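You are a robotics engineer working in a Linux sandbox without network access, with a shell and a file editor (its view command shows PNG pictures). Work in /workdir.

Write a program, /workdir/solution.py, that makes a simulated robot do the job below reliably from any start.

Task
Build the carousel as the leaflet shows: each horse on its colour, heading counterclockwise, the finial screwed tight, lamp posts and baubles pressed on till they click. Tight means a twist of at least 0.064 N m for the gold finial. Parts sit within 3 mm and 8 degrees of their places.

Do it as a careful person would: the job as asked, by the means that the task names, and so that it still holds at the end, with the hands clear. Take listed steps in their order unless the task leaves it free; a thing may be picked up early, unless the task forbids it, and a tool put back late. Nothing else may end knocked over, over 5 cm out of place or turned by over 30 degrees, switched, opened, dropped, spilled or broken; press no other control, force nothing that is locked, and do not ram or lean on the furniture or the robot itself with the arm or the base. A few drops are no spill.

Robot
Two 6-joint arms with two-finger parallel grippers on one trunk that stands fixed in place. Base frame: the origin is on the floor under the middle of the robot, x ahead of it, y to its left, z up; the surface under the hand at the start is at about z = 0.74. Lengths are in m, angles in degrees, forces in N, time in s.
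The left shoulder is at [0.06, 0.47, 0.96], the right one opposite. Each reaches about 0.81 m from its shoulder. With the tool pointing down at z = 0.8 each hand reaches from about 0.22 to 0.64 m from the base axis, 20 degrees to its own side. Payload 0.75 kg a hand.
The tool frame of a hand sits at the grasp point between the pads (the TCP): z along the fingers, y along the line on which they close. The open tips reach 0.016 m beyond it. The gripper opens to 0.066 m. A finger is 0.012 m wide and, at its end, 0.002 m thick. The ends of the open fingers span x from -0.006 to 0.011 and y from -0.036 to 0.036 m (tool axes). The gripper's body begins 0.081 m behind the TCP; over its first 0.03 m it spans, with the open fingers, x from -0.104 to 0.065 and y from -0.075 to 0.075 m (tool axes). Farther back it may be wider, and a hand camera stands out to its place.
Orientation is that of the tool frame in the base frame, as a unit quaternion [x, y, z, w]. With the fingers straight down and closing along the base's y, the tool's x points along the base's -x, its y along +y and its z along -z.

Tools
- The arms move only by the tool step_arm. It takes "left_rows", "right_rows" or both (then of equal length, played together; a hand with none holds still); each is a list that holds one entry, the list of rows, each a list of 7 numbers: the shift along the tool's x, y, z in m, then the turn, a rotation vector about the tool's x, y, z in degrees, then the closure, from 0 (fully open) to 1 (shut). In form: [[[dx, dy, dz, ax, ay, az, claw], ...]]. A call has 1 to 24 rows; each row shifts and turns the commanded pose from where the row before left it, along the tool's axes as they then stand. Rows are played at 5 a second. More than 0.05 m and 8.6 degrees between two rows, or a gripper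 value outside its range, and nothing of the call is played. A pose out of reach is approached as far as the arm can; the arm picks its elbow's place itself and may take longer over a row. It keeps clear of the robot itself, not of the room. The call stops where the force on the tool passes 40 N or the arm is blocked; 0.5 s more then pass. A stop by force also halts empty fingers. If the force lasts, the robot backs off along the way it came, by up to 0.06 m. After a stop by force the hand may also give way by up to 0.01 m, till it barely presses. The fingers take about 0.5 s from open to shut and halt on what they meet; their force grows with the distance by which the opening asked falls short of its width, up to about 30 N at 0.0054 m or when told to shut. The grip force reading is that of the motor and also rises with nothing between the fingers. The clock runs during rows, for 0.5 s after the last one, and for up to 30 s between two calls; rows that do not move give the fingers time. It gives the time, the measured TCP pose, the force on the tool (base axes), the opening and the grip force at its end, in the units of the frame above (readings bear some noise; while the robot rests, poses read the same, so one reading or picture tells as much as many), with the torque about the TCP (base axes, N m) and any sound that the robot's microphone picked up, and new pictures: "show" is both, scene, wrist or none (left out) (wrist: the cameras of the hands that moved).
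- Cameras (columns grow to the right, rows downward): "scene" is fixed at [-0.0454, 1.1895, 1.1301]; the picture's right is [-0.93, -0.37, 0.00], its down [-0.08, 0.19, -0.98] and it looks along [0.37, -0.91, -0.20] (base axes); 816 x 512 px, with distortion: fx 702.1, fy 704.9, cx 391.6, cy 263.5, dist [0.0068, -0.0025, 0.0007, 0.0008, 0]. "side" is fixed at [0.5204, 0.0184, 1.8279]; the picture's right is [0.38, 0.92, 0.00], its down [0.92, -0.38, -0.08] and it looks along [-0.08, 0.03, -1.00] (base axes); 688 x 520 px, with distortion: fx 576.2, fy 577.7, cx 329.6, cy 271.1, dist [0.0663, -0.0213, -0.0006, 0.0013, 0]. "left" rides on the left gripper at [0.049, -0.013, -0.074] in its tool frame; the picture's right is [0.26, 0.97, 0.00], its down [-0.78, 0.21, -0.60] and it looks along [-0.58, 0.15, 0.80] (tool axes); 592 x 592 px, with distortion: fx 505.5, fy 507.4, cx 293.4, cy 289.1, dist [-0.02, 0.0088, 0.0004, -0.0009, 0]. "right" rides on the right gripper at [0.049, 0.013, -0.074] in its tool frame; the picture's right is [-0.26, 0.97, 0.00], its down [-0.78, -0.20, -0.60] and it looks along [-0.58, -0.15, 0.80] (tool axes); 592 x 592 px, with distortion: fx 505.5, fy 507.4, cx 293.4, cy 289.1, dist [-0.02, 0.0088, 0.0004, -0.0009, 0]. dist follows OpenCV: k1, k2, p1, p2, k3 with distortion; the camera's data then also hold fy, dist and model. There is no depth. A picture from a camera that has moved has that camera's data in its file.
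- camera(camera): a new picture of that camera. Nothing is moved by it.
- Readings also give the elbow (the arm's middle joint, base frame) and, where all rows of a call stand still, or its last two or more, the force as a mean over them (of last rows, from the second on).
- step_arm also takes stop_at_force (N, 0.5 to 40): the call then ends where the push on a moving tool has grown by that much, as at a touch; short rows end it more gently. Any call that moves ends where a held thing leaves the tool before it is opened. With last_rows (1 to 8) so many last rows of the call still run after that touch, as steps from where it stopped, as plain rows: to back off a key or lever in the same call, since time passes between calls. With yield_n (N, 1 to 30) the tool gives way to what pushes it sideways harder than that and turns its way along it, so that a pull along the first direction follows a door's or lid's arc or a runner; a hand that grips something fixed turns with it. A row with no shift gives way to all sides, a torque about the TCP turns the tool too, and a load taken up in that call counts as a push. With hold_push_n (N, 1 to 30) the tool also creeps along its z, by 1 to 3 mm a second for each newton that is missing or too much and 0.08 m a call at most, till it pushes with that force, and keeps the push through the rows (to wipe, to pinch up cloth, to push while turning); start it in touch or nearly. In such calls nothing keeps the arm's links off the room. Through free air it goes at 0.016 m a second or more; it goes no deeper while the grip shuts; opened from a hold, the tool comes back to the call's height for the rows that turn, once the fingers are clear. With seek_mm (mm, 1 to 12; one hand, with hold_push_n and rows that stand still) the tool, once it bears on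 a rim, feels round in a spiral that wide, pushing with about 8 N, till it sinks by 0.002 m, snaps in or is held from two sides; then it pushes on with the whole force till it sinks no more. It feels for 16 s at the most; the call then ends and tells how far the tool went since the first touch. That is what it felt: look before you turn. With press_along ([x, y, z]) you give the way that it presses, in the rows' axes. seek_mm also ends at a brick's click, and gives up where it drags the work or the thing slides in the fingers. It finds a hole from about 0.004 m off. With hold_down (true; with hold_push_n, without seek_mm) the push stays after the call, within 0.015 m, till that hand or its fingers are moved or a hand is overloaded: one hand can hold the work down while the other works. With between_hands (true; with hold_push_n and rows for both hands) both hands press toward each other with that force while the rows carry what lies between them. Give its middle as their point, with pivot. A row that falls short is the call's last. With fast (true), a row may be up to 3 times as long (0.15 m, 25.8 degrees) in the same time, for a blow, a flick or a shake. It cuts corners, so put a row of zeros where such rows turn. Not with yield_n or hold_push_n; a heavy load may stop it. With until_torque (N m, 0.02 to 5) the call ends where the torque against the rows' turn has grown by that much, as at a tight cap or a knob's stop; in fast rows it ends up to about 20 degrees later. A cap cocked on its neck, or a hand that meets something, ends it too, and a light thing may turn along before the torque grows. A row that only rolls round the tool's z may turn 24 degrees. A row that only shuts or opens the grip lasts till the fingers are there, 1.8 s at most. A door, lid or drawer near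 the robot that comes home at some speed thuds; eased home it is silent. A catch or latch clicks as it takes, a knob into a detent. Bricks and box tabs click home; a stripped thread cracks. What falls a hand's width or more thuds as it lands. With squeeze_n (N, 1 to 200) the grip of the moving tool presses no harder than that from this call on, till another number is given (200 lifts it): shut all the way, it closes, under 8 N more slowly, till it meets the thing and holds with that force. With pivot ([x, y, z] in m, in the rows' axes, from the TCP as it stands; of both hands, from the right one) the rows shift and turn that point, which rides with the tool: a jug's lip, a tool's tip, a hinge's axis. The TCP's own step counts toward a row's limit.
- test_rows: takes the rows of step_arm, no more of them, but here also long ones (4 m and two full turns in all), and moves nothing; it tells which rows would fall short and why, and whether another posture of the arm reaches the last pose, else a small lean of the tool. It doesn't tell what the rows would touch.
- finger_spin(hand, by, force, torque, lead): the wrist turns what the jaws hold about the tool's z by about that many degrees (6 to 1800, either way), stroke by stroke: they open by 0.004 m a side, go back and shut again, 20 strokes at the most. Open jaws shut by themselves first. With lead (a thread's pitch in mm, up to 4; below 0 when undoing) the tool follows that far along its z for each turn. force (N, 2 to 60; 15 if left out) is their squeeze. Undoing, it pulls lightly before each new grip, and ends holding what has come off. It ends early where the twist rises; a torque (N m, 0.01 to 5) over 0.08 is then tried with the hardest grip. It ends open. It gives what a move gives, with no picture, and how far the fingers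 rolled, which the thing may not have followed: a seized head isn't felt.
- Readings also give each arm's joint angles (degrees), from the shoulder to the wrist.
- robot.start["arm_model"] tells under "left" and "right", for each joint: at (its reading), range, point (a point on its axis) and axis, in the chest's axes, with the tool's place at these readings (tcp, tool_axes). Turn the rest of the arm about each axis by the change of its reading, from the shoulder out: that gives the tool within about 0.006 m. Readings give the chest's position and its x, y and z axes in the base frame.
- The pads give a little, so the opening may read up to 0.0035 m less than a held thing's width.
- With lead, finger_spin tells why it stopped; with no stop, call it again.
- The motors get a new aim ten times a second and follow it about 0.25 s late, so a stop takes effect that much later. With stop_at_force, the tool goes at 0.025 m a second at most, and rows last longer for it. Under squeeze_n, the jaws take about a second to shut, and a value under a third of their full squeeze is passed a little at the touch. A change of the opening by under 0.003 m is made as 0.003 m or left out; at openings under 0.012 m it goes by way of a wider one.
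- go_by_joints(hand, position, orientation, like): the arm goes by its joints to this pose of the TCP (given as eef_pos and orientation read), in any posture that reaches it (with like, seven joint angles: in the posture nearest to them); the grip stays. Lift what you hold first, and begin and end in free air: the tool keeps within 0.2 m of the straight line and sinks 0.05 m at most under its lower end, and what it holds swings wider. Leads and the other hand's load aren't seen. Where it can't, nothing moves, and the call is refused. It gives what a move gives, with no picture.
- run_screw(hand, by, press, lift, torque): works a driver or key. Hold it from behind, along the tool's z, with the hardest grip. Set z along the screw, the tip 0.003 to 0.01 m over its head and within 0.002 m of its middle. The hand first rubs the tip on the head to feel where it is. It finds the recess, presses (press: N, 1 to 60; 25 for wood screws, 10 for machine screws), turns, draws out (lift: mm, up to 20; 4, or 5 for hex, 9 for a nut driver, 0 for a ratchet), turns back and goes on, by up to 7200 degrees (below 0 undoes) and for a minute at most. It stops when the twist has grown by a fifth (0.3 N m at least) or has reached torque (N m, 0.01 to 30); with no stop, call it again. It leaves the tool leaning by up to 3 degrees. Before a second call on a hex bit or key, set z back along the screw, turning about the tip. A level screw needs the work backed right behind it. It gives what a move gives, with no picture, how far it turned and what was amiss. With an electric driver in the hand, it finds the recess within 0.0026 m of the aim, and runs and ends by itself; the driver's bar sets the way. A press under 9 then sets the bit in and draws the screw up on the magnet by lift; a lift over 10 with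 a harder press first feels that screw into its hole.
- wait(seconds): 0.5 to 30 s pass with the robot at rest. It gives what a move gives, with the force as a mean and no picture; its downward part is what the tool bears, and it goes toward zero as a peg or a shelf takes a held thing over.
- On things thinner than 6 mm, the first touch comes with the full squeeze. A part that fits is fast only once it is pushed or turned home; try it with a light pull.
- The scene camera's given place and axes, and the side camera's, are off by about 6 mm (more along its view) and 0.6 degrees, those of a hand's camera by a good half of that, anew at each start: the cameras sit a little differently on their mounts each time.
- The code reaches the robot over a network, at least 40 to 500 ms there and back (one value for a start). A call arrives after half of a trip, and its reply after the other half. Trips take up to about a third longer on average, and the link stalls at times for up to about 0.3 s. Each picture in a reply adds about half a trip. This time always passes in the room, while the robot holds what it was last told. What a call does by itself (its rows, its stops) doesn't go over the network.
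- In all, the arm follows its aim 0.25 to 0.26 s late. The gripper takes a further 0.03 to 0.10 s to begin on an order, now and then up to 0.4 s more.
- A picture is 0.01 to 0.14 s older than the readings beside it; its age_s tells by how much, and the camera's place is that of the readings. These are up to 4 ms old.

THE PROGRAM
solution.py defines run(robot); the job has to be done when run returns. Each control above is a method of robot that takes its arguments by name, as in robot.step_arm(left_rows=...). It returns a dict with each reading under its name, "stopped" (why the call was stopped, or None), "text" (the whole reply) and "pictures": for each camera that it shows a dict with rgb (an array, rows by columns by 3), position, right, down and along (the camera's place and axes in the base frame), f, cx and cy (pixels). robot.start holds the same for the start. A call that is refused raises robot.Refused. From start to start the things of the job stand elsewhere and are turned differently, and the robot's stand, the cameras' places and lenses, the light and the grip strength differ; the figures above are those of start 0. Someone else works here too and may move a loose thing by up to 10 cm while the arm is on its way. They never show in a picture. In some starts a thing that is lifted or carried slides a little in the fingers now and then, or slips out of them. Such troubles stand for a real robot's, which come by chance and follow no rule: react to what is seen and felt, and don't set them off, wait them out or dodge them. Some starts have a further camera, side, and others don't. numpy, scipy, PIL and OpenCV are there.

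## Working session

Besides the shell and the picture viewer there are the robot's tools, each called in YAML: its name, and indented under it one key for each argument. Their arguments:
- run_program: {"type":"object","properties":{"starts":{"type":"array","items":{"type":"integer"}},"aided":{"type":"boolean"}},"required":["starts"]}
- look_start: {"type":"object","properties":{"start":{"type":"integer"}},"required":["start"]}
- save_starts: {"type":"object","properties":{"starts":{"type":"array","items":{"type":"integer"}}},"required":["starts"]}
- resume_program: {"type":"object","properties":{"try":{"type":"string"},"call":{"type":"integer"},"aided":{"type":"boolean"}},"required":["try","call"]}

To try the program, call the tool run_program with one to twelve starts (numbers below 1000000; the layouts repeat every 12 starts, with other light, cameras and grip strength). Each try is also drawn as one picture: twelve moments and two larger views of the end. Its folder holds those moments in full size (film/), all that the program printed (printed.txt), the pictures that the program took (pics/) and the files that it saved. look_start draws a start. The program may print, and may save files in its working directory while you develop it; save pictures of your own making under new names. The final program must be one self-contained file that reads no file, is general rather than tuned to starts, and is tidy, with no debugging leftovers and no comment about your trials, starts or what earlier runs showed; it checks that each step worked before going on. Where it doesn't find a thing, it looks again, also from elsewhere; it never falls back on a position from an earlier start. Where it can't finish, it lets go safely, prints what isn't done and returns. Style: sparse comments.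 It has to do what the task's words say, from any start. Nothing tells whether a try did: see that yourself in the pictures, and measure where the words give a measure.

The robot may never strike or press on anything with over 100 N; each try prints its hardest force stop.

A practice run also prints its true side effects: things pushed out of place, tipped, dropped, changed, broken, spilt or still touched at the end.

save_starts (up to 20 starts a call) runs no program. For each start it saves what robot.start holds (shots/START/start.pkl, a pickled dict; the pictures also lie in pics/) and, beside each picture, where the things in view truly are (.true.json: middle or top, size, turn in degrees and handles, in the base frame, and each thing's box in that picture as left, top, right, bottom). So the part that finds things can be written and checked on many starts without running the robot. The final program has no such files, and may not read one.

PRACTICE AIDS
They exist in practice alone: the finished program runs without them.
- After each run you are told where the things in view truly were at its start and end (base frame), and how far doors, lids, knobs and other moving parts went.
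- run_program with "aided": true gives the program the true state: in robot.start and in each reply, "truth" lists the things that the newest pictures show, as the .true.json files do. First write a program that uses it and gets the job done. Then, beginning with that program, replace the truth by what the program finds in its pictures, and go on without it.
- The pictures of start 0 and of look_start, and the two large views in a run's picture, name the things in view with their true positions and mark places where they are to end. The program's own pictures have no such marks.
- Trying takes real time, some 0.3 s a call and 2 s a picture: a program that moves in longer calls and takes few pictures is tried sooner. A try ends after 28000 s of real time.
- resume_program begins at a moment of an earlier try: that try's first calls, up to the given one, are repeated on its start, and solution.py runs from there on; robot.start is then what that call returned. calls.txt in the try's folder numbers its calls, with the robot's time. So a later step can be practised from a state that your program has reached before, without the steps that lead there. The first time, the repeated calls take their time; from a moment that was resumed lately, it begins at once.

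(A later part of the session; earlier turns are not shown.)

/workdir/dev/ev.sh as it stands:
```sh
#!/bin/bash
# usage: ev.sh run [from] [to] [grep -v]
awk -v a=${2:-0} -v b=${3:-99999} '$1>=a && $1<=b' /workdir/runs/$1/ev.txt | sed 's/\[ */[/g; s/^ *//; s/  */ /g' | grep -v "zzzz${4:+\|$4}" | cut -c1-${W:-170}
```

```bash
cd /workdir; cat src/80_hands.py src/90_builder.py
```

```text
# ---------------------------------------------------------------- picking up and putting down

HELD_SPREAD = 3, 0.5, 3, 3, 10, 3
PINCH = shift(PAD_END[0], 0, 10 * MM)


def clamped(shape, hold, opening):
    """A part's pose in the hand once the pads have centred it and set its axis square to them or along them."""
    axis, lengthwise = hold[:3, 2], abs(opening + MM - 2 * shape.middle[2]) < 3 * MM
    squaring = twist(np.r_[0, 0, 0, between(axis, axis * ((0, 1, 0) if lengthwise else (1, 0, 1)))])
    hold = PINCH @ squaring @ inv(PINCH) @ hold
    return shift(y=-apply(hold, [shape.middle])[0, 1]) @ hold


class Hands(Bench):
    """Picks parts up, measures how they sit in the hand and puts them down."""

    def measure(self, part, pose, views, spread=(3, 3, 3, 5, 5, 5)):
        """Fits a part to close views, from about this pose; gives the pose and how good it is."""
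        kind, things = part.kind, self.things(part)
        spread = (*spread[:5], 0.7) if kind in COLUMNS else spread
        starts = pose @ turn(Z, np.array([0, -6, 6] if kind is CANOPY else [0]) * DEG)
        return best_fit(refine(kind, start, views, things, anchored(kind, start, spread), (10, 6, 4, 3, 2, 2))
                        for start in starts)

    def square_up(self, column, pose, views, trust=0.15):
        """A column's pose with the turn of its square ends measured anew."""
        turned = squared(column.kind, pose, views, self.things(column), trust)
        return self.measure(column, turned, views, (1, 1, 1, 2, 2, 2))[0]

    def examine(self, column):
        """Finds out how the square ends of a loose column are turned."""
        if socketed(column.pose):
            column.pose = shift(*column.pose[:3, 3])
            return
        arm, end = self.nearer(column.middle), column.pose[:3, 3]
        toward = unit(column.pose[:2, 2] + 0.3 * (end - arm.base[:3, 3])[:2])
        views = self.look_round(arm, [(end, 0.18, unit(turn(Z, side * 40 * DEG)[:3, :2] @ toward + 0.5 * DOWN), 0.02)
                                      for side in (-1, 1)])
        self.sight(column, views)
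        column.pose = self.square_up(column, column.pose, views, 0)

    def go_over(self, arm, tool):
        """Takes a hand to a posture short of a grip from which its camera sees the part."""
        back, rise = combos(range(0, 70, 20), range(10, 120, 10)) * MM
        tools = raised(tool @ shift(z=-back), rise)
        q = arm.joints(tools, arm.joints(tool))
        aside = np.arccos(unit((inv(tools @ arm.mount) @ tool @ PINCH)[:, :3, 3])[:, 2])
        costs = 0.3 * np.minimum(arm.cost(q), 30) + 50 * (np.abs(back - 0.04) + rise) + 15 * np.maximum(aside - 22 * DEG, 0)
        free = self.terrain().passes(arm, q, 12 * MM) & (norm(arm.tool(q) - tools, axis=(1, 2)) < 0.02)
        try:
            self.move_to_best(arm, q[free], costs[free])
        except NoWay:
            arm.mishaps.append(arm.joints(tool))
            raise

    def grasp(self, arm, part, tool, opening):
        """Takes a part with this pose of the hand and lifts it; False if a close look shows that it lies otherwise."""
        self.park(self.other(arm))
        self.open_wide(arm)
        self.go_over(arm, tool)
        known, middle = part.pose, shift(*part.shape.middle)
        self.sight(part, [arm.look()])
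        if (norm(gap(known @ middle, part.pose @ middle).reshape(2, 3), axis=1) > (5 * MM, 10 * DEG)).any():
            return False
        tool = part.pose @ inv(known) @ tool
        above = max(arm.tool()[2, 3] - tool[2, 3], 0.02)
        arm.glide(raised(tool, above), raised(tool, 15 * MM), opening=opening)
        arm.poise(raised(tool, 5 * MM), PAD_END, 2 * MM, 2)
        arm.land(tool)
        arm.confirm(tool, 3 * MM)
        hold = inv(arm.tool()) @ part.pose
        arm.rest(5, 0)
        arm.part, arm.hold, part.state = part, clamped(part.shape, hold, arm.opening), HELD
        arm.lift(above)
        if part.kind not in HORSES:
            self.feel_hold(arm)
        elif arm.opening > 5 * MM:
            raise Trouble("the fingers have missed the horse's pole")
        return True

    def refit_hold(self, arm, views, fit):
        """Measures how the part sits in the hand, even if it has slid or swung there; False if it is not made out."""
        fits = [fit(arm.held())]
        if fits[0][1] < 0.6:
            x, z, swing = RANDOM.normal(0, (5 * MM, 5 * MM, 25 * DEG), (1500, 3)).T
            poses = arm.tool() @ PINCH @ shift(x, 0, z) @ turn(Y, swing) @ inv(PINCH) @ arm.hold
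            fits += [fit(pose) for pose in poses[np.argsort(-likeness(arm.part.shape, poses, views))[:3]]]
        pose, quality = best_fit([(fits[0][0], fits[0][1] + 0.03), *fits])
        if quality > 0.35:
            arm.hold = inv(arm.tool()) @ pose
        return quality > 0.35

    def feel_hold(self, arm):
        """Measures the hold with the hand's own camera."""
        view, kind = arm.look(), arm.part.kind
        view.cover([])
        self.refit_hold(arm, [view], lambda start: refine(
            kind, start, [view], [], anchored(kind, start, HELD_SPREAD, arm.tool() @ PINCH), (16, 10, 6, 4, 3)))

    def hover(self, arm, tool):
        """Brings a hand over this pose, as high as suits the arm."""
        self.park(self.other(arm))
        heights = np.linspace(HOVER, LINE_UP, 5)
        q = arm.joints(raised(tool, heights), arm.joints(tool))
        self.move(arm, q[np.argmin(np.minimum(arm.cost(q), 9) - 40 * heights)])

    def let_go(self, arm, pose, state):
        arm.slacken()
        width, terrain = max(arm.opening + MM, arm.part.kind.width), self.terrain()
        roomy = terrain.clears(raised(arm.tool(), 4 * MM)[None], width + FINGER_ROOM)[0]
        arm.release(pose, state)
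        arm.rest(3, width + (FINGER_ROOM if roomy else RELEASE_ROOM))
        arm.lift(HOVER, pace=0.01)

    def put_down(self, arm, pose, state=LOOSE):
        tool = pose @ inv(arm.hold)
        self.hover(arm, tool)
        arm.poise(raised(tool, 7 * MM), PAD_END, 2 * MM, 2)
        arm.land(raised(tool, -3 * MM))
        arm.confirm(raised(tool, -MM), 10 * MM)
        self.let_go(arm, pose, state)

    def set_aside(self, arm):
        """Puts the part in this hand down in the open: at rest if that can be done, or else to be looked for."""
        part, terrain = arm.part, self.terrain()
        part.pose = arm.held()
        places = resting_places(part, self.arms, terrain)
        cost, _, place = best_pose(arm, places, terrain, FINGER_ROOM, 2.0 * (part.kind is POST) * places[:, 2, 2])
        if np.isfinite(cost):
            return self.put_down(arm, place)
        attitudes = turn(Z, np.arange(0, 360, 30) * DEG)[:, None] @ [part.pose, turn(Y, np.pi) @ arm.hold]
        attitudes[..., :3, 3] = 0
        places = [shift(*spot) @ attitudes for spot in free_spots(part.shape.radius, self.arms, terrain)]
        places = dropped(part.shape, np.reshape(places, (-1, 4, 4)) @ shift(*-part.shape.middle))
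        places = raised(places, np.array([[0], [5], [10]]) * MM).reshape(-1, 4, 4)
        cost, _, place = best_pose(arm, places, terrain, FINGER_ROOM, 300 * apply(places, [part.shape.middle])[:, 0, 2])
        if not np.isfinite(cost):
            raise Trouble(f"there is no place to put the {part.kind.name} down")
        self.put_down(arm, place, MISSING)
        self.find()

    def fetch(self, part, goals):
        """Ends with the part in a hand that can bring it to each of the goals; gives that arm."""
        for _ in range(7):
            terrain = self.terrain(part)
            route = Route(part, goals, self.arms, terrain)
            if part.state != LOOSE or not np.isfinite(route.cost):
                raise Trouble(f"no hand can bring the {part.kind.name} to its place")
            if self.grasp(route.arm, part, route.tool, route.opening):
                rise = part.kind.mouth + LINE_UP
                direct = np.mean([best_pose(route.arm, goal[None], terrain, RELEASE_ROOM, rise=rise)[0] for goal in goals])
                onward, _, place = best_pose(route.arm, route.places, terrain, FINGER_ROOM, route.worth)
                if np.isfinite(direct) and direct < onward + 1:
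                    return route.arm
                if np.isfinite(onward):
                    self.put_down(route.arm, place)
                else:
                    self.set_aside(route.arm)
        raise Trouble(f"the {part.kind.name} does not come into a useful grip")

# ---------------------------------------------------------------- the leaflet

QUARTERS = turn(Z, np.arange(4) * 90 * DEG)
# The kind of part, the kind that carries it and its pose on that. The canopy is set a little ahead,
# as screwing the finial down takes up the play of the columns.
STEPS = [*((POST, None, QUARTERS[k] @ shift(47 * MM, 47 * MM)) for k in (0, 3, 1, 2)),
         *((HORSES[k], None, QUARTERS[k] @ shift(48 * MM, 0, -10 * MM) @ QUARTERS[1]) for k in (0, 1, 3, 2)),
         (LOWER, None, shift(z=-10 * MM)),
         (UPPER, LOWER, shift(z=40 * MM)),
         (CANOPY, UPPER, shift(z=50 * MM) @ turn(Z, 2.5 * DEG)),
         (FINIAL, CANOPY, shift(z=46 * MM + THREAD)),
         *((BAUBLE, CANOPY, QUARTERS[k] @ shift(54 * MM, 0, 21.7 * MM)) for k in (0, 1, 3, 2))]
AWKWARD = 7


def built_before(kind):
    """The (shape, pose) pairs of all that will stand when the last part of this kind is fetched."""
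    last = max(index for index, step in enumerate(STEPS) if step[0] is kind)
    things, poses = [DECK_IN_PLACE], {None: np.eye(4)}
    for fitted, carrier, offset in STEPS[:last]:
        poses[fitted] = poses[carrier] @ offset
        things.append((fitted.shape, poses[fitted]))
    return things


class Builder(Fitter):
    """Works through the leaflet's steps."""

    def __init__(self, robot):
        super().__init__(robot)
        self.done = self.clicks_before = 0

    def grip_cost(self, part, terrain=None):
        return best_grip(part, self.arms, terrain or self.terrain(part))[0]

    def move_aside(self, part):
        _, arm, tool, opening = best_grip(part, self.arms, self.terrain(part))
        if self.grasp(arm, part, tool, opening):
            self.set_aside(arm)

    def push(self, arm, start, end):
        """Lowers the hand to one pose, slides it to another and back, and lifts it."""
        self.hover(arm, start)
        arm.poise(raised(start, 6 * MM), arm.hold[:3, 3], 1.5 * MM, 3)
        arm.land(start)
        arm.confirm(start, 4 * MM)
        arm.glide(end, pace=4 * MM)
        arm.glide(raised(start, MM), pace=8 * MM)
        arm.lift(HOVER)

    def rake(self, part):
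        """Pushes a part that no hand gets at into the open, with the foot of a horse."""
        horses = [horse for horse in self.those(LOOSE, *HORSES) if horse is not part and self.grip_cost(horse) < AWKWARD]
        if not horses:
            raise Trouble(f"no hand gets at the {part.kind.name}")
        base = self.nearer(part.middle).base[:2, 3]
        horse, arm = min(horses, key=lambda h: abs(norm(h.middle[:2] - base) - 0.45) - h.pose[2, 2]), None
        for _ in range(14):
            terrain = self.terrain(part, horse)
            strokes, shifts, costs = Raking(part, self.arms, terrain).pushes(horse.shape)
            totals = costs + [(efforts(horse.kind, stroke, self.arms, terrain, RELEASE_ROOM).mean(1)
                               + SLANT_COSTS[:, None]).min() for stroke in strokes]
            if not np.isfinite(totals).any():
                raise Trouble(f"the {part.kind.name} cannot be pushed")
            if arm:
                as_held = costs + effort(arm, strokes @ inv(arm.hold), terrain, arm.opening).mean(1)
                if as_held.min() < totals.min() + 3.5:
                    totals = as_held
                else:
                    self.set_aside(arm)
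                    arm = None
            index = totals.argmin()
            arm = arm or self.fetch(horse, strokes[index])
            self.push(arm, *strokes[index] @ inv(arm.hold))
            part.pose, part.state = shift(*shifts[index]) @ part.pose, MISSING
            self.find()
            if part.state != LOOSE or self.grip_cost(part) < AWKWARD - 2:
                break
        self.set_aside(arm)

    def open_up(self, part):
        """Makes a part easier to get at, by moving a neighbour that is in the way or else by raking it out."""
        neighbours = [p for p in self.those(LOOSE) if p is not part and self.grip_cost(p) < AWKWARD]
        cost, _, tool, opening = best_grip(part, self.arms, self.terrain(part, *neighbours))
        if cost < AWKWARD:
            blockers = [p for p in neighbours
                        if not Terrain(self.scenery - 1, [(p.shape, p.pose)]).clears(tool[None], opening, 5 * MM)]
        else:
            blockers = [p for p in neighbours if norm(p.middle - part.middle) < 0.1]
        if blockers:
            self.move_aside(min(blockers, key=lambda p: norm(p.middle - part.middle)))
        else:
            self.rake(part)

    def make_way(self):
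        """Brings those parts into the open that would be hard to get at once the carousel is growing."""
        for _ in range(24):
            shut_in = [part for part in self.those(LOOSE)
                       if part.kind not in (POST, *HORSES) and remote(part.middle, self.arms)
                       or self.grip_cost(part, Terrain(self.scenery, built_before(part.kind))) > AWKWARD]
            if not shut_in:
                return
            cost, part = min(((self.grip_cost(part), part) for part in shut_in), key=lambda option: option[0])
            if cost < AWKWARD:
                self.move_aside(part)
            else:
                self.open_up(part)

    def choose(self, kind):
        """The loose part of this kind that is easiest to take."""
        for _ in range(4):
            parts = self.those(LOOSE, kind)
            if not parts:
                raise Trouble(f"no {kind.name} is to be found")
            cost, part = min(((self.grip_cost(part), part) for part in parts), key=lambda option: option[0])
            if np.isfinite(cost):
                return part
            self.open_up(part)
        raise Trouble(f"no hand gets at the {kind.name}")

    def set_in(self, kind, seat):
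        """Fetches a part and leaves it in its seat."""
        part = self.choose(kind)
        if kind in COLUMNS:
            self.examine(part)
        arm = self.fetch(part, seat.pose[None])
        self.clicks_before = self.clicks()
        goal = self.enter(arm, seat)
        if kind in (POST, BAUBLE):
            self.move(self.other(arm), PARKED)
            self.press(arm, arm.hold[:3, 3], goal[2, 3] - 5 * MM, self.clicks_before)
        self.let_go(arm, facing(kind.period, goal, seat.pose), FITTED)
        return part

    def step(self, kind, carrier, offset):
        """Does one step of the leaflet, or what is left of it, and checks it."""
        seat = Seat(offset, carrier and self.those(FITTED, carrier)[0])
        there = [part for part in self.those(FITTED, kind) if norm((part.pose - seat.pose)[:3, 3]) < 0.02]
        part = there[0] if there else self.set_in(kind, seat)
        if kind in (POST, BAUBLE) and self.clicks() > self.clicks_before:
            return
        miss = self.inspect(part, seat)
        if kind is FINIAL:
            miss[2] = max(miss[2], 0)
        if norm(miss[:3]) > 2.6 * MM or norm(miss[3:]) > 4.5 * DEG:
            part.state = LOOSE
            raise Trouble(f"the {kind.name} does not sit well")
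        if kind is FINIAL:
            self.screw(part, seat)
        elif kind in (POST, BAUBLE):
            self.thumb(part)
            if self.clicks() == self.clicks_before:
                raise Trouble(f"the {kind.name} does not click")
            part.pose = seat.pose

    def recover(self):
        """Lifts the hands out of the work, empties them and looks for what is missing."""
        for arm in self.arms:
            if np.abs(arm.q - PARKED).max() > 6 * DEG:
                arm.lift(HOVER / 2 + (arm.part.kind.mouth if arm.part else 0))
        for arm in self.arms:
            if arm.part:
                self.set_aside(arm)

    def persist(self, job, *arguments, tries=9):
        for arm in self.arms:
            arm.mishaps = []
        for attempt in range(1, tries + 1):
            try:
                if attempt > 1:
                    self.recover()
                    self.find()
                return job(*arguments)
            except Trouble as trouble:
                print(f"Trouble: {trouble}.")
                if attempt == tries:
                    raise

    def build(self):
        self.survey()
        self.persist(self.make_way)
        for step in STEPS[self.done:]:
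            self.persist(self.step, *step)
            self.done += 1

    def withdraw(self):
        if any(arm.part for arm in self.arms):
            self.recover()
        for arm in sorted(self.arms, key=lambda arm: -norm(arm.tool()[:2, 3])):
            self.park(arm)


def run(robot):
    builder = Builder(robot)
    for job in (builder.build, builder.withdraw):
        try:
            job()
        except (Trouble, robot.Refused) as trouble:
            print(f"Giving up: {trouble}.")
    undone = [kind.name for kind, _, _ in STEPS[builder.done:]]
    print("Not done: " + ", ".join(undone) + "." if undone else "The carousel is built.")
```

```bash
cd /workdir; cat src/85_fitting.py; bash dev/ev.sh 031_start108 | head -150
```

```text
# ---------------------------------------------------------------- fitting parts

AIM_SPOTS = combos(*[np.arange(-2, 2.01, 0.1) * MM] * 2).T
TENON_TURNS = np.array([0, 0, 3, -3, 5.5, -5.5]) * DEG
THUMB_GAP, THREAD = 5 * MM, 6 * MM
FINIAL_OPENING, FINIAL_SQUEEZE, FINIAL_TORQUE = FINIAL.width + FINGER_ROOM, 20, 0.09


class Seat:
    """The place of a part on the deck, or on the part that carries it."""

    def __init__(self, offset, carrier=None):
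        self.offset, self.carrier = offset, carrier

    @property
    def base(self):
        return (self.carrier.shape, self.carrier.pose) if self.carrier else DECK_IN_PLACE

    @property
    def pose(self):
        return self.base[1] @ self.offset


class Fitter(Hands):
    """Sets parts into their seats with one hand while the other hand's camera watches."""

    def watch_posts(self, watcher, points):
        """Postures from which the free arm's camera sees these points, their costs and the costs of pairing them."""
        worker, middle = self.other(watcher), points.mean(0)
        drops = np.linspace(0, worker.part.kind.mouth + LINE_UP, 3) if worker.part else [0]
        hanging = [(shape, raised(pose, -drop)) for shape, pose in limbs(worker) + burden(worker) for drop in drops]
        terrain = Terrain(self.scenery, self.things(), hanging)
        q, sights, cost = viewpoints(watcher, middle, (0.15, 0.18, 0.22, 0.27), terrain, 22 * MM)
        eyes, blockers = (watcher.tool(q) @ watcher.mount)[:, :3, 3], self.things() + limbs(worker)
        hidden = np.mean([cast(p, unit(eyes - p), blockers)[0] < norm(eyes - p, axis=1) for p in points], 0)
        cost = 0.3 * cost + 8 * hidden + 10 * norm(eyes - middle, axis=1) + 8 * (sights[:, 2] + 0.5) ** 2
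        level = unit(sights[:, :2])
        return q, cost, 4 * (level @ level.T) ** 2 + 0.1 * norm(q - q[:, None], axis=2)

    def witness(self, watcher):
        view = watcher.look()
        view.screens += limbs(self.other(watcher))[:3]
        view.cover([])
        return view

    def register(self, views, seat):
        """Sets the poses of these views right by the thing that bears the seat."""
        if seat.carrier and seat.carrier.kind is CANOPY:
            seat.carrier.pose = self.measure(seat.carrier, seat.carrier.pose, views, (1, 1, 0.3, 1, 1, 5))[0]
        shape, pose = seat.base
        others = [thing for thing in self.things() if thing[0] is not shape] + sum(map(burden, self.arms), [])
        stiffness = np.diag(np.repeat([1 / (1.5 * MM), 1 / (0.5 * DEG)], 3) ** 2)
        for view in views:
            seen, view.met, _, _ = fit_shape(shape, pose, [view], lambda p: (stiffness, gap(p, pose)), others, (10, 6, 4, 3, 2, 2))
            view.pose = pose @ inv(seen) @ view.pose
            view.screens = [(screen, pose @ inv(seen) @ place) for screen, place in view.screens]
        return views

    def watch(self, watcher, points, seat):
        """Two views of these points from different sides."""
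        self.open_wide(watcher)
        q, cost, pairing = self.watch_posts(watcher, points)
        partners = (cost + pairing).min(1, initial=np.inf)
        first = self.move_to_best(watcher, q, cost + partners + 1e-3 * norm(q - watcher.q, axis=1))
        view = self.witness(watcher)
        self.move_to_best(watcher, q, cost + pairing[first])
        return self.register([view, self.witness(watcher)], seat)

    def approach(self, arm, seat):
        kind = arm.part.kind
        cost, _, goal = best_pose(arm, seat.pose[None], self.terrain(), 2 * MM, rise=kind.mouth + LINE_UP)
        if not np.isfinite(cost):
            raise Trouble(f"the {kind.name} cannot be brought to its place in this grip")
        self.hover(arm, raised(goal, kind.mouth) @ inv(arm.hold))

    def line_up(self, arm, seat):
        """Holds the part just over its seat and has the other hand measure how it sits; gives its goal."""
        part, mouth = arm.part, arm.part.kind.mouth
        arm.glide(raised(facing(part.kind.period, arm.held(), seat.pose), mouth + LINE_UP) @ inv(arm.hold))
        views = self.watch(self.other(arm), apply(seat.pose, [(0, 0, mouth + z * MM) for z in (0, 12, 24)]), seat)
        if not self.refit_hold(arm, views, lambda start: self.measure(part, start, views)):
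            raise Trouble(f"the {part.kind.name} does not sit well in the hand")
        if part.kind in COLUMNS:
            arm.hold = inv(arm.tool()) @ self.square_up(part, arm.held(), views)
        return facing(part.kind.period, arm.held(), seat.pose)

    def peck(self, arm, goal):
        """Sets the part lightly on the likeliest spots, one after the other, till it sinks in."""
        mouth, foot = raised(goal, arm.part.kind.mouth), arm.hold[:3, 3]
        depth = np.clip(0.45 * arm.part.kind.mouth, 2.8 * MM, 4.5 * MM)
        bite = min(0.76 * depth, 0.6 * arm.part.kind.mouth)
        arm.poise(raised(mouth, 4 * MM) @ inv(arm.hold), foot, 0.8 * MM, 3)
        odds, drift = bell(AIM_SPOTS, 0.5 * MM), np.zeros(2)
        for angle in TENON_TURNS * (arm.part.kind in COLUMNS):
            spot = AIM_SPOTS[cv2.GaussianBlur(odds.reshape(41, 41), (0, 0), 3).argmax()]
            arm.land(shift(*spot - drift, -depth) @ mouth @ turn(Z, angle) @ inv(arm.hold))
            offset = (arm.held() - mouth)[:3, 3]
            if -bite - 0.2 * MM < offset[2] < 2.2 * MM - depth:
                arm.play([arm.aim + arm.give(1.5 * DOWN, foot)] * 2)
            if (arm.held() - mouth)[2, 3] < -bite:
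                return True
            drift += 0.4 * (offset[:2] - spot)
            odds *= 1 - 0.9 * bell(AIM_SPOTS - offset[:2], 0.33 * MM)
        return False

    def enter(self, arm, seat):
        """Gets the part into its seat, as far as it goes without force; gives the pose that it has when home."""
        kind = arm.part.kind
        self.approach(arm, seat)
        for _ in range(6):
            goal = self.line_up(arm, seat)
            if norm(gap(arm.held(), goal)[3:]) > 7 * DEG:
                arm.lift(LINE_UP)
                self.approach(arm, seat)
            elif self.peck(arm, goal):
                views, held = self.register([self.witness(self.other(arm))], seat), arm.held()
                pose, quality = refine(kind, held, views, self.things(), anchored(kind, held, (1, 1, 3, 4, 4, 1)))
                goal = facing(0, held, shift(*(held - goal)[:2, 3]) @ goal)
                entered = quality > 0.3 and (pose - seat.pose)[2, 3] < max(kind.mouth - 1.2 * MM, 1.2 * MM)
                if entered and self.sink(arm, goal):
                    return goal
        raise Trouble(f"the {kind.name} does not go in")

    def sink(self, arm, goal):
        """Slides a part down into its seat; False if it sticks."""
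        for height in np.arange(0, arm.part.kind.mouth, 12 * MM)[::-1]:
            arm.glide(raised(goal, height) @ inv(arm.hold), pace=4 * MM)
            if (arm.held() - goal)[2, 3] > height + 12 * MM:
                break
        arm.play([arm.aim + arm.give(2 * DOWN, arm.hold[:3, 3])] * 2)
        return (arm.held() - goal)[2, 3] < 5 * MM

    def clicks(self):
        return sum("snap" in sound for arm in self.arms for sound in arm.sounds)

    def press(self, arm, point, floor, clicks, centring=0.0):
        """Presses harder and harder with a point of the tool, till there is one more click or it sinks to the floor.

        `centring` is the share of its sideways drift that is made good each time, so that a tall part does not jam."""
        aim, first = arm.aim, apply(arm.tool(), [point])[0]
        for force in np.minimum(np.arange(6, 48, 3), 28):
            place = apply(arm.tool(), [point])[0]
            if self.clicks() > clicks or place[2] < floor:
                break
            aim = aim + centring * (arm.joints(shift(*(first - place)[:2]) @ arm.tool(), arm.q) - arm.q)
            arm.play([aim + arm.give(force * DOWN, point)] * 2)

    def thumb(self, part):
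        """Presses a part home with the fingertips on its top."""
        top, clicks = raised(part.pose, 2 * part.shape.middle[2] - MM), self.clicks()
        corners = shift(*PAD_END) @ shift(-5 * MM * np.clip(SLANTS / (15 * DEG), -1, 1))
        tools = top @ SPINS @ inv(corners @ turn(Y, np.pi - SLANTS))[:, None]
        costs = np.array([effort(arm, tools, self.terrain(part), THUMB_GAP) for arm in self.arms]) + 3 * SLANT_COSTS[:, None]
        if not np.isfinite(costs.min()):
            raise Trouble(f"no hand gets at the top of the {part.kind.name}")
        side, slant, spin = np.unravel_index(costs.argmin(), costs.shape)
        arm, tool, point = self.arms[side], tools[slant, spin], corners[slant, :3, 3]
        self.hover(arm, tool)
        arm.rest(4, THUMB_GAP)
        arm.poise(raised(tool, 6 * MM), point, 0.8 * MM)
        arm.land(raised(tool, -2 * MM))
        self.press(arm, point, top[2, 3] - 9 * MM, clicks, float(part.kind is POST))
        arm.slacken()
        arm.lift(HOVER)

    def inspect(self, part, seat):
        """Measures a part that has been let go; gives how far it is from its seat, as a nudge."""
        watcher = min(self.arms, key=lambda arm: -norm(arm.tool()[:2, 3] - part.pose[:2, 3]))
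        views = self.watch(watcher, apply(part.pose, part.shape.points[:5]), seat)
        part.pose, quality = self.measure(part, part.pose, views, (1.5, 1.5, 2, 4, 4, 5))
        if quality < 0.35:
            part.state = MISSING
            raise Trouble(f"the {part.kind.name} is not in its place")
        if part.kind is LOWER:
            part.pose = self.square_up(part, part.pose, views)
        middle = shift(*part.shape.middle)
        return gap(facing(part.kind.period, part.pose, seat.pose) @ middle, part.pose @ middle)

    def screw(self, finial, seat):
        """Turns the finial down till it withstands the torque."""
        terrain, home = self.terrain(finial), raised(upright(seat.pose), -THREAD)
        arm, tools = max(((arm, longest_stroke(arm, raised(home, 2 * MM), hold, terrain))
                          for hold in holds(FINIAL)[::-1] for arm in self.arms), key=lambda stroke: len(stroke[1]))
        if len(tools) < 5:
            raise Trouble("no hand can turn the finial")
        start = raised(tools[0], finial.pose[2, 3] - home[2, 3])
        arm.rest(2, FINIAL_OPENING)
        self.hover(arm, start)
        arm.poise(raised(start, 8 * MM), PAD_END, 1.5 * MM, 3)
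        arm.land(start)
        arm.confirm(start, 3 * MM)
        try:
            self.wind(arm, finial, home, tools)
        finally:
            arm.rest(2, FINIAL_OPENING, squeeze_n=200)
            arm.lift(HOVER)

    def resistance(self, arm, tools):
        """Turns the hand through these poses; gives the mean torque that it then bears."""
        arm.glide(*tools)
        torques = [arm.wrench[5]]
        for _ in range(2):
            arm.rest()
            torques.append(arm.wrench[5])
        return np.mean(torques)

    def wind(self, arm, finial, home, tools):
        """Turns stroke by stroke, first with open fingers, till the torque twice in a row is well over that of free turning.

        The last strokes are short, as the fingers slide on the tight finial and would then lever it aside."""
        free, firm, short = [], 0, 0
        for count in range(8 * len(SPINS) // len(tools) + 40):
            pose, quality = self.measure(finial, finial.pose, [self.witness(arm)], (1.5, 1.5, 2, 2, 2, 2))
            if quality < 0.35:
                raise Trouble("the finial is not to be seen")
            left, idle = np.clip(pose[2, 3] - home[2, 3], 0, THREAD), count < 3
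            finial.pose, stroke = raised(home, left), raised(tools, left - MM)
            short += bool(short or left < 0.9 * MM)
            if not idle:
                arm.rest(4, 0, squeeze_n=FINIAL_SQUEEZE + max(short - 28, 0))
                if abs(arm.opening - 23 * MM) > 2.4 * MM:
                    raise Trouble("the fingers have missed the finial")
            torque = self.resistance(arm, stroke[1:4])
            firm = firm + 1 if not idle and torque > np.percentile(free, 70) + FINIAL_TORQUE else 0
            if firm >= 2 and left < 1.5 * MM:
                return
            if idle or not (short or firm):
                free.append(torque)
            if idle or short or firm:
                stroke = stroke[:4]
            arm.glide(*stroke[4:])
            arm.rest(2, FINIAL_OPENING, squeeze_n=200)
            arm.glide(*raised(stroke[::-1], MM))
        raise Trouble("the finial does not get tight")
21 t46 calibrate -> left n10 err[0.1 0.4 0.2 -1.4 1.2 -1. ]
61 t116 calibrate -> right n10 err[0.4 -0.1 -0.1 -3.1 2.3 2.5]
77 t138 seek -> missing purpleH pinkH tealH lower upper whiteH bauble bauble bauble bauble finial post post post post
77 t138 seek -> missing 
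77 t138 map_bench -> 36 views cpu39 canopy(-134,213,t6) purpleH(5,-139,t0) pinkH(-150,-122,t0) tealH(-137,-51,t0) lower(-50,-431,t1) upper(5,-294,t0) whiteH(-211,-238,t0)
77 t138 make_way ck=138.2
77 t138 open_up bauble(140.5,13.0,-41.9)
77 t138 rake bauble(140.5,13.0,-41.9)
77 t138 grasp tealH (-137.7,-51.2,-7.3) l az -149 lean 53 roll 0 camunder op15
80 t175 sight -> (-137.6,-51.2,-5.6) [true-(0.3,-0.1,-0.4) tilt0 yaw-172 vs tilt0 yaw-171]
92 t201 find bauble
101 t214 sight -> (152.2,43.0,-42.1) [true-(-0.1,0.3,0.1) tilt86 yaw-29 vs tilt80 yaw89]
101 t214 seek -> missing 
101 t214 set_aside left
101 t214 put_down (-199.5,-18.5,-50.0) tilt0 ()
108 t230 move_aside bauble(152.2,43.0,-42.1)
108 t230 grasp bauble (152.2,43.0,-42.1) l az -40 lean 35 roll 0 camunder op37
113 t240 sight -> (152.3,42.9,-42.1) [true-(-0.2,0.4,0.2) tilt86 yaw-29 vs tilt81 yaw91]
119 t251 feel_hold -> op22.8 [true-(2.1,-0.5,-0.4) tilt87 yaw-27 vs tilt94 yaw-171]
119 t251 set_aside left
119 t251 put_down (-9.7,236.5,-31.1) tilt83 ()
127 t266 open_up bauble(104.2,-26.8,-29.9)
127 t266 rake bauble(104.2,-26.8,-29.9)
127 t266 grasp tealH (-199.3,-18.4,-6.0) l az -7 lean 39 roll 0 camunder op15
131 t282 sight -> (-198.9,-19.0,-5.2) [true-(-0.5,0.2,-0.8) tilt0 yaw23 vs tilt1 yaw22]
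145 t312 find bauble
155 t328 sight -> (112.4,4.4,-30.0) [true-(-0.1,-0.4,0.1) tilt84 yaw99 vs tilt82 yaw39]
155 t328 seek -> missing 
155 t328 set_aside left
155 t328 put_down (-199.5,-18.5,-50.0) tilt0 ()
163 t344 move_aside bauble(112.4,4.4,-30.0)
163 t344 grasp bauble (112.4,4.4,-30.0) l az -19 lean 29 roll -9 camunder op26
168 t353 sight -> (111.9,4.3,-30.2) [true-(0.4,-0.2,0.2) tilt84 yaw99 vs tilt82 yaw38]
174 t364 feel_hold -> op14.6 [true-(0.8,-0.2,-0.5) tilt84 yaw99 vs tilt89 yaw86]
174 t364 set_aside left
174 t364 put_down (-1.1,381.3,-43.1) tilt83 ()
181 t376 open_up post(128.6,-168.3,-36.6)
181 t376 move_aside post(53.4,-193.5,-31.2)
181 t376 grasp post (53.4,-193.5,-31.2) r az 59 lean 25 roll -4 camunder op24
185 t387 sight -> (53.6,-193.1,-31.8) [true-(-0.6,-0.9,0.8) tilt90 yaw-20 vs tilt90 yaw159]
191 t398 feel_hold -> op12.9 [true-(1.0,0.8,-1.0) tilt90 yaw-21 vs tilt88 yaw159]
191 t398 set_aside right
191 t398 put_down (-203.6,-165.0,-43.2) tilt90 ()
198 t412 open_up post(128.6,-168.3,-36.6)
198 t412 rake post(128.6,-168.3,-36.6)
198 t412 grasp whiteH (-211.0,-238.8,-5.9) r az -51 lean 47 roll 0 camunder op15
203 t425 sight -> (-210.9,-238.6,-5.5) [true-(0.6,0.1,-0.5) tilt0 yaw173 vs tilt0 yaw173]
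215 t447 find post
224 t462 sight -> (129.6,-152.9,-35.9) [true-(-0.6,-0.1,-1.1) tilt111 yaw17 vs tilt111 yaw-49]
224 t462 seek -> missing 
224 t462 set_aside right
224 t462 put_down (-198.0,-261.5,-50.0) tilt0 ()
232 t480 grasp whiteH (-197.8,-261.5,-6.0) r az 127 lean 53 roll 0 camunder op15
235 t486 sight -> (-197.3,-260.7,-5.9) [true-(0.5,-1.1,-0.1) tilt0 yaw-4 vs tilt0 yaw-3]
248 t509 find post
258 t522 TROUBLE the lamp post is not where it was @ persist make_way open_up rake find sight
258 t522 seek -> missing 
272 t543 find post
283 t559 sight -> (134.3,-169.2,-42.4) [true-(-0.3,-0.8,-0.6) tilt90 yaw-6 vs tilt90 yaw-5]
283 t559 seek -> missing 
283 t559 set_aside right
283 t559 put_down (-198.0,-261.5,-50.0) tilt0 ()
290 t576 grasp whiteH (-197.8,-261.5,-6.0) r az 67 lean 62 roll 0 camunder op15
294 t585 TROUBLE the white horse is not where it was @ make_way open_up rake fetch grasp sight
294 t585 recover 
295 t586 find whiteH
301 t597 TROUBLE the white horse is not where it was @ build persist find sight
301 t597 seek -> missing 
301 t597 make_way ck=597.3
301 t597 open_up post(134.3,-169.2,-42.4)
301 t597 rake post(134.3,-169.2,-42.4)
301 t597 grasp pinkH (-150.8,-122.3,-5.9) r az 149 lean 46 roll 0 camunder op15
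304 t611 sight -> (-151.4,-122.5,-5.7) [true-(0.2,-0.3,-0.3) tilt0 yaw127 vs tilt0 yaw126]
317 t637 find post
328 t653 sight -> (133.6,-191.3,-42.0) [true-(-0.6,0.3,-1.0) tilt90 yaw-5 vs tilt90 yaw-4]
328 t653 seek -> missing 
334 t668 find post
344 t682 sight -> (133.4,-211.5,-42.3) [true-(-0.4,0.5,-0.7) tilt90 yaw-4 vs tilt90 yaw-3]
344 t682 seek -> missing 
352 t702 find post
363 t718 sight -> (133.4,-243.4,-42.3) [true-(-0.4,0.4,-0.7) tilt90 yaw-5 vs tilt90 yaw-4]
363 t718 seek -> missing 
371 t737 find post
384 t754 sight -> (133.7,-252.7,-42.8) [true-(0.3,-0.3,-0.2) tilt90 yaw-6 vs tilt89 yaw-5]
384 t754 seek -> missing 
392 t770 find post
404 t786 sight -> (133.4,-262.3,-42.3) [true-(0.6,0.3,-0.7) tilt90 yaw-5 vs tilt90 yaw-4]
404 t786 seek -> missing 
414 t807 find post
427 t824 sight -> (133.6,-272.1,-42.5) [true-(0.4,0.1,-0.5) tilt90 yaw-6 vs tilt90 yaw-5]
427 t824 seek -> missing 
435 t839 find post
450 t858 sight -> (134.3,-280.2,-42.4) [true-(-0.3,0.2,-0.6) tilt90 yaw-7 vs tilt90 yaw-6]
450 t858 seek -> missing 
461 t880 find post
474 t898 sight -> (134.0,-288.7,-41.9) [true-(0.0,-0.3,-1.1) tilt90 yaw-7 vs tilt90 yaw-6]
474 t898 seek -> missing 
480 t912 find post
491 t928 sight -> (133.4,-303.2,-42.2) [true-(-0.4,0.2,-0.8) tilt90 yaw-5 vs tilt90 yaw-4]
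491 t928 seek -> missing 
491 t928 set_aside right
491 t928 put_down (-166.5,-216.5,-50.0) tilt0 ()
499 t945 step 0 post ck=945.3 cpu128 wall1163 mem483
499 t945 grasp post (-223.5,-153.5,-43.2) l az 112 lean 0 roll 0 camover op24
503 t955 sight -> (-231.3,-165.6,-41.7) [true-(0.3,-0.4,-1.3) tilt90 yaw-125 vs tilt88 yaw55]
503 t955 grasp post (-231.3,-165.6,-41.7) r az 145 lean 1 roll 0 camunder op24
508 t964 sight -> (-230.4,-166.9,-42.3) [true-(-0.6,0.9,-0.7) tilt90 yaw-125 vs tilt90 yaw55]
514 t975 feel_hold -> op12.2 [true-(0.1,0.7,-0.1) tilt90 yaw-125 vs tilt90 yaw55]
514 t975 put_down (-229.0,-152.4,-43.2) tilt90 ()
520 t986 grasp post (-217.5,-132.5,-43.2) l az -120 lean 14 roll 0 camover op24
525 t994 sight -> (-219.1,-130.0,-42.5) [true-(0.1,0.0,-0.5) tilt90 yaw150 vs tilt89 yaw-29]
531 t1005 feel_hold -> op12.6 [true-(-0.1,-0.3,-1.0) tilt90 yaw149 vs tilt92 yaw-31]
540 t1021 line_up -> az -87 lean 77 roll 0 camunder [true-(0.2,0.1,-0.1) tilt2 yaw-43 vs tilt2 yaw-157]
543 t1027 peck -> True (-0.6,0.2,1.5)
546 t1030 sink -> True (0.2,-0.4,1.1)
551 t1038 HEARD snap
551 t1038 press -> clicks+1 z-floor 4.2 F[4. -2. 19.]
554 t1042 step 1 post ck=1042.2 cpu132 wall1264 mem483
554 t1042 grasp post (53.4,-255.6,-31.3) r az -33 lean 28 roll 0 camunder op24
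560 t1052 sight -> (52.8,-255.1,-30.5) [true-(0.2,0.1,-0.5) tilt90 yaw57 vs tilt89 yaw-123]
566 t1063 feel_hold -> op12.6 [true-(0.4,-0.8,-0.9) tilt90 yaw55 vs tilt89 yaw-125]
577 t1080 line_up -> az 13 lean 62 roll 0 camover [true-(-0.2,-0.6,0.6) tilt1 yaw-153 vs tilt1 yaw82]
582 t1093 peck -> True (-1.2,0.5,2.1)
585 t1096 sink -> True (0.5,1.0,0.3)
589 t1102 HEARD snap
589 t1102 press -> clicks+1 z-floor 3.2 F[2. 3. 17.]
592 t1108 step 2 post ck=1107.5 cpu134 wall1339 mem483
592 t1108 grasp post (79.7,99.2,-31.1) l az -74 lean 7 roll -7 camover op24
597 t1116 sight -> (79.5,99.2,-30.7) [true-(0.5,-0.2,-0.3) tilt90 yaw-74 vs tilt89 yaw106]
603 t1127 feel_hold -> op12.6 [true-(0.9,0.1,-1.2) tilt90 yaw-74 vs tilt88 yaw107]
603 t1127 put_down (-229.0,-152.4,-43.2) tilt90 ()
610 t1140 grasp post (-217.5,-132.5,-43.2) l az -120 lean 14 roll 0 camover op24
613 t1146 sight -> (-220.6,-133.4,-42.6) [true-(0.6,-0.6,-0.4) tilt90 yaw150 vs tilt89 yaw-30]
619 t1157 feel_hold -> op12.6 [true-(0.2,-0.5,-0.8) tilt90 yaw149 vs tilt91 yaw-31]
627 t1172 line_up -> az -113 lean 77 roll 0 camunder [true-(0.4,-0.3,0.1) tilt2 yaw13 vs tilt1 yaw172]
631 t1182 peck -> True (-0.3,-0.2,2.5)
634 t1185 sink -> True (1.1,-0.7,0.5)
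639 t1192 HEARD snap
639 t1192 press -> clicks+1 z-floor 3.7 F[-3. 3. 18.]
642 t1197 step 3 post ck=1196.7 cpu137 wall1434 mem483
642 t1197 grasp post (133.4,-303.2,-42.2) r az -10 lean 25 roll 0 camunder op57
647 t1205 sight -> (133.8,-303.4,-42.9) [true-(-0.8,0.4,-0.1) tilt90 yaw-5 vs tilt90 yaw-3]
654 t1219 feel_hold -> op45.6 [true-(0.1,-0.0,-1.0) tilt90 yaw-4 vs tilt91 yaw-2]
654 t1219 put_down (-237.4,-100.0,-43.3) tilt90 ()
661 t1231 grasp post (-217.5,-111.5,-43.3) r az 149 lean 14 roll 0 camover op24
664 t1235 sight -> (-217.5,-109.0,-43.1) [true-(0.5,1.0,0.1) tilt90 yaw57 vs tilt90 yaw63]
670 t1246 feel_hold -> op12.6 [true-(-0.2,0.1,-0.4) tilt89 yaw62 vs tilt90 yaw63]
679 t1260 line_up -> az 14 lean 75 roll 0 camunder [true-(1.5,-0.3,-0.4) tilt2 yaw70 vs tilt1 yaw52]
681 t1265 peck -> True (0.4,-0.0,1.9)
684 t1269 sink -> True (0.8,1.2,1.4)
```

```bash
cd /workdir; bash dev/ev.sh 031_start108 684 | head -90
```

```text
684 t1269 sink -> True (0.8,1.2,1.4)
689 t1276 HEARD snap
689 t1276 press -> clicks+1 z-floor 3.4 F[-1. 0. 18.]
692 t1281 step 4 purpleH ck=1281.3 cpu140 wall1530 mem483
692 t1281 grasp purpleH (5.5,-140.0,-1.0) r az 22 lean 25 roll 0 camover op15
696 t1292 sight -> (5.4,-140.4,0.5) [true-(-0.4,1.1,-1.6) tilt0 yaw-90 vs tilt0 yaw-90]
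701 t1301 put_down (-223.5,-105.5,-50.0) tilt0 ()
713 t1321 grasp purpleH (-223.2,-105.5,-6.0) l az -157 lean 24 roll 0 camover op15
716 t1328 sight -> (-223.1,-102.6,-6.0) [true-(-0.7,-0.4,-0.0) tilt1 yaw0 vs tilt0 yaw0]
730 t1353 line_up -> az -66 lean 24 roll 0 camover [true-(0.9,0.6,-0.1) tilt1 yaw90 vs tilt0 yaw90]
734 t1363 peck -> True (-0.7,-1.6,4.8)
737 t1366 sink -> True (2.5,-3.4,-0.5)
746 t1381 inspect -> (0.0,4.0,0.4) [-5.8 -0.2 0.4] [true-(1.0,0.0,0.1) tilt6 yaw91 vs tilt5 yaw90]
746 t1381 TROUBLE the purple horse does not sit well @ build persist step
746 t1381 recover 
748 t1383 find 
748 t1383 step 4 purpleH ck=1383.4 cpu146 wall1622 mem483
748 t1383 grasp purpleH (48.0,4.3,34.4) l az -82 lean 38 roll 0 camunder op15
752 t1395 sight -> (49.1,3.7,33.9) [true-(-0.1,0.6,0.6) tilt6 yaw91 vs tilt5 yaw89]
764 t1416 line_up -> az -82 lean 32 roll 0 camunder [true-(1.2,0.6,0.3) tilt1 yaw91 vs tilt0 yaw90]
770 t1430 peck -> True (0.5,-0.2,5.8)
773 t1434 sink -> True (0.7,-0.2,-0.5)
780 t1445 inspect -> (0.3,-0.2,0.1) [0. -0.1 0.3] [true-(0.7,0.2,-0.1) tilt0 yaw90 vs tilt0 yaw90]
780 t1445 step 5 whiteH ck=1445.3 cpu150 wall1687 mem483
780 t1445 grasp whiteH (-198.7,-291.7,-43.0) r az 122 lean 50 roll 0 camunder op15
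785 t1457 sight -> (-198.5,-292.4,-42.8) [true-(-0.5,0.8,-1.2) tilt90 yaw33 vs tilt90 yaw33]
790 t1467 STOPPED lift/n3 stopped in row 2 (right hand): the held thing left the tool; the commanded pose is now the measured one
790 t1467 TROUBLE the white horse slipped out of the hand @ set_in fetch grasp lift play take_stock
790 t1467 recover 
791 t1468 find whiteH
798 t1480 TROUBLE the white horse is not where it was @ build persist find sight
798 t1480 seek -> missing 
798 t1480 step 5 whiteH ck=1480.5 cpu154 wall1715 mem483
798 t1480 grasp whiteH (-194.4,-302.0,-43.3) r az 124 lean 49 roll 0 camunder op15
801 t1490 sight -> (-194.4,-302.0,-42.8) [true-(-0.5,0.3,-1.2) tilt90 yaw35 vs tilt89 yaw34]
806 t1499 put_down (-198.0,-114.5,-50.0) tilt0 ()
814 t1516 grasp whiteH (-198.2,-114.6,-6.0) l az 14 lean 0 roll 0 camover op15
818 t1525 TROUBLE the white horse is not where it was @ persist step set_in fetch grasp sight
818 t1525 recover 
819 t1526 find whiteH
827 t1541 TROUBLE the white horse is not where it was @ build persist find sight
827 t1541 seek -> missing whiteH
861 t1593 seek -> missing whiteH
896 t1647 seek -> missing whiteH
896 t1647 step 5 whiteH ck=1646.9 cpu177 wall1867 mem483
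896 t1647 TROUBLE no white horse is to be found @ build persist step set_in choose
896 t1647 recover 
897 t1653 find whiteH
903 t1663 TROUBLE the white horse is not where it was @ build persist find sight
903 t1663 seek -> missing whiteH
937 t1714 seek -> missing 
937 t1714 step 5 whiteH ck=1714.2 cpu183 wall1928 mem483
937 t1714 grasp whiteH (-227.0,-75.8,-29.0) l az -98 lean 9 roll 8 camover op15
941 t1726 sight -> (-227.7,-74.5,-28.9) [true-(-1.0,-1.0,-4.8) tilt90 yaw-37 vs tilt79 yaw-34]
947 t1738 TROUBLE the white horse slipped out of the hand @ set_in fetch grasp lift play take_stock
947 t1738 recover 
948 t1738 find whiteH
956 t1750 TROUBLE the white horse is not where it was @ build persist find sight
956 t1750 seek -> missing whiteH
989 t1799 seek -> missing whiteH
1024 t1852 seek -> missing 
1024 t1852 step 5 whiteH ck=1851.5 cpu199 wall2054 mem483
1024 t1852 grasp whiteH (-226.7,-76.5,-29.9) l az -89 lean 9 roll 8 camover op15
1027 t1863 sight -> (-227.5,-75.1,-29.3) [true-(-1.1,-0.6,-4.4) tilt90 yaw-37 vs tilt82 yaw-33]
1032 t1873 TROUBLE the white horse slipped out of the hand @ set_in fetch grasp lift play take_stock
1032 t1873 recover 
1033 t1874 find whiteH
1040 t1885 TROUBLE the white horse is not where it was @ build persist find sight
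1040 t1885 seek -> missing whiteH
1073 t1934 seek -> missing 
1073 t1934 step 5 whiteH ck=1934.0 cpu209 wall2126 mem483
1073 t1934 grasp whiteH (-225.5,-77.7,-28.6) l az -109 lean 8 roll 7 camover op15
1078 t1948 sight -> (-227.7,-74.7,-29.0) [true-(-1.1,-0.7,-4.7) tilt90 yaw-37 vs tilt78 yaw-37]
1084 t1960 TROUBLE the white horse slipped out of the hand @ set_in fetch grasp lift play take_stock
1084 t1960 recover 
1085 t1961 find whiteH
1092 t1972 TROUBLE the white horse is not where it was @ build persist find sight
1092 t1972 seek -> missing whiteH
1125 t2021 seek -> missing whiteH
1160 t2076 seek -> missing 
1160 t2076 step 5 whiteH ck=2075.9 cpu228 wall2250 mem483
1160 t2076 grasp whiteH (-226.3,-76.8,-29.6) l az -89 lean 9 roll 7 camover op15
1163 t2088 sight -> (-226.8,-75.1,-29.0) [true-(-0.7,-0.6,-4.7) tilt90 yaw-37 vs tilt81 yaw-34]
1169 t2101 TROUBLE the white horse slipped out of the hand @ set_in fetch grasp lift play take_stock
1169 t2101 recover 
1170 t2102 find whiteH
1177 t2112 TROUBLE the white horse is not where it was @ build persist find sight
1177 t2112 seek -> missing 
1177 t2112 step 5 whiteH ck=2112.3 cpu233 wall2280 mem483
1177 t2112 grasp whiteH (-226.7,-76.4,-29.9) l az -74 lean 11 roll 7 camover op15
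```

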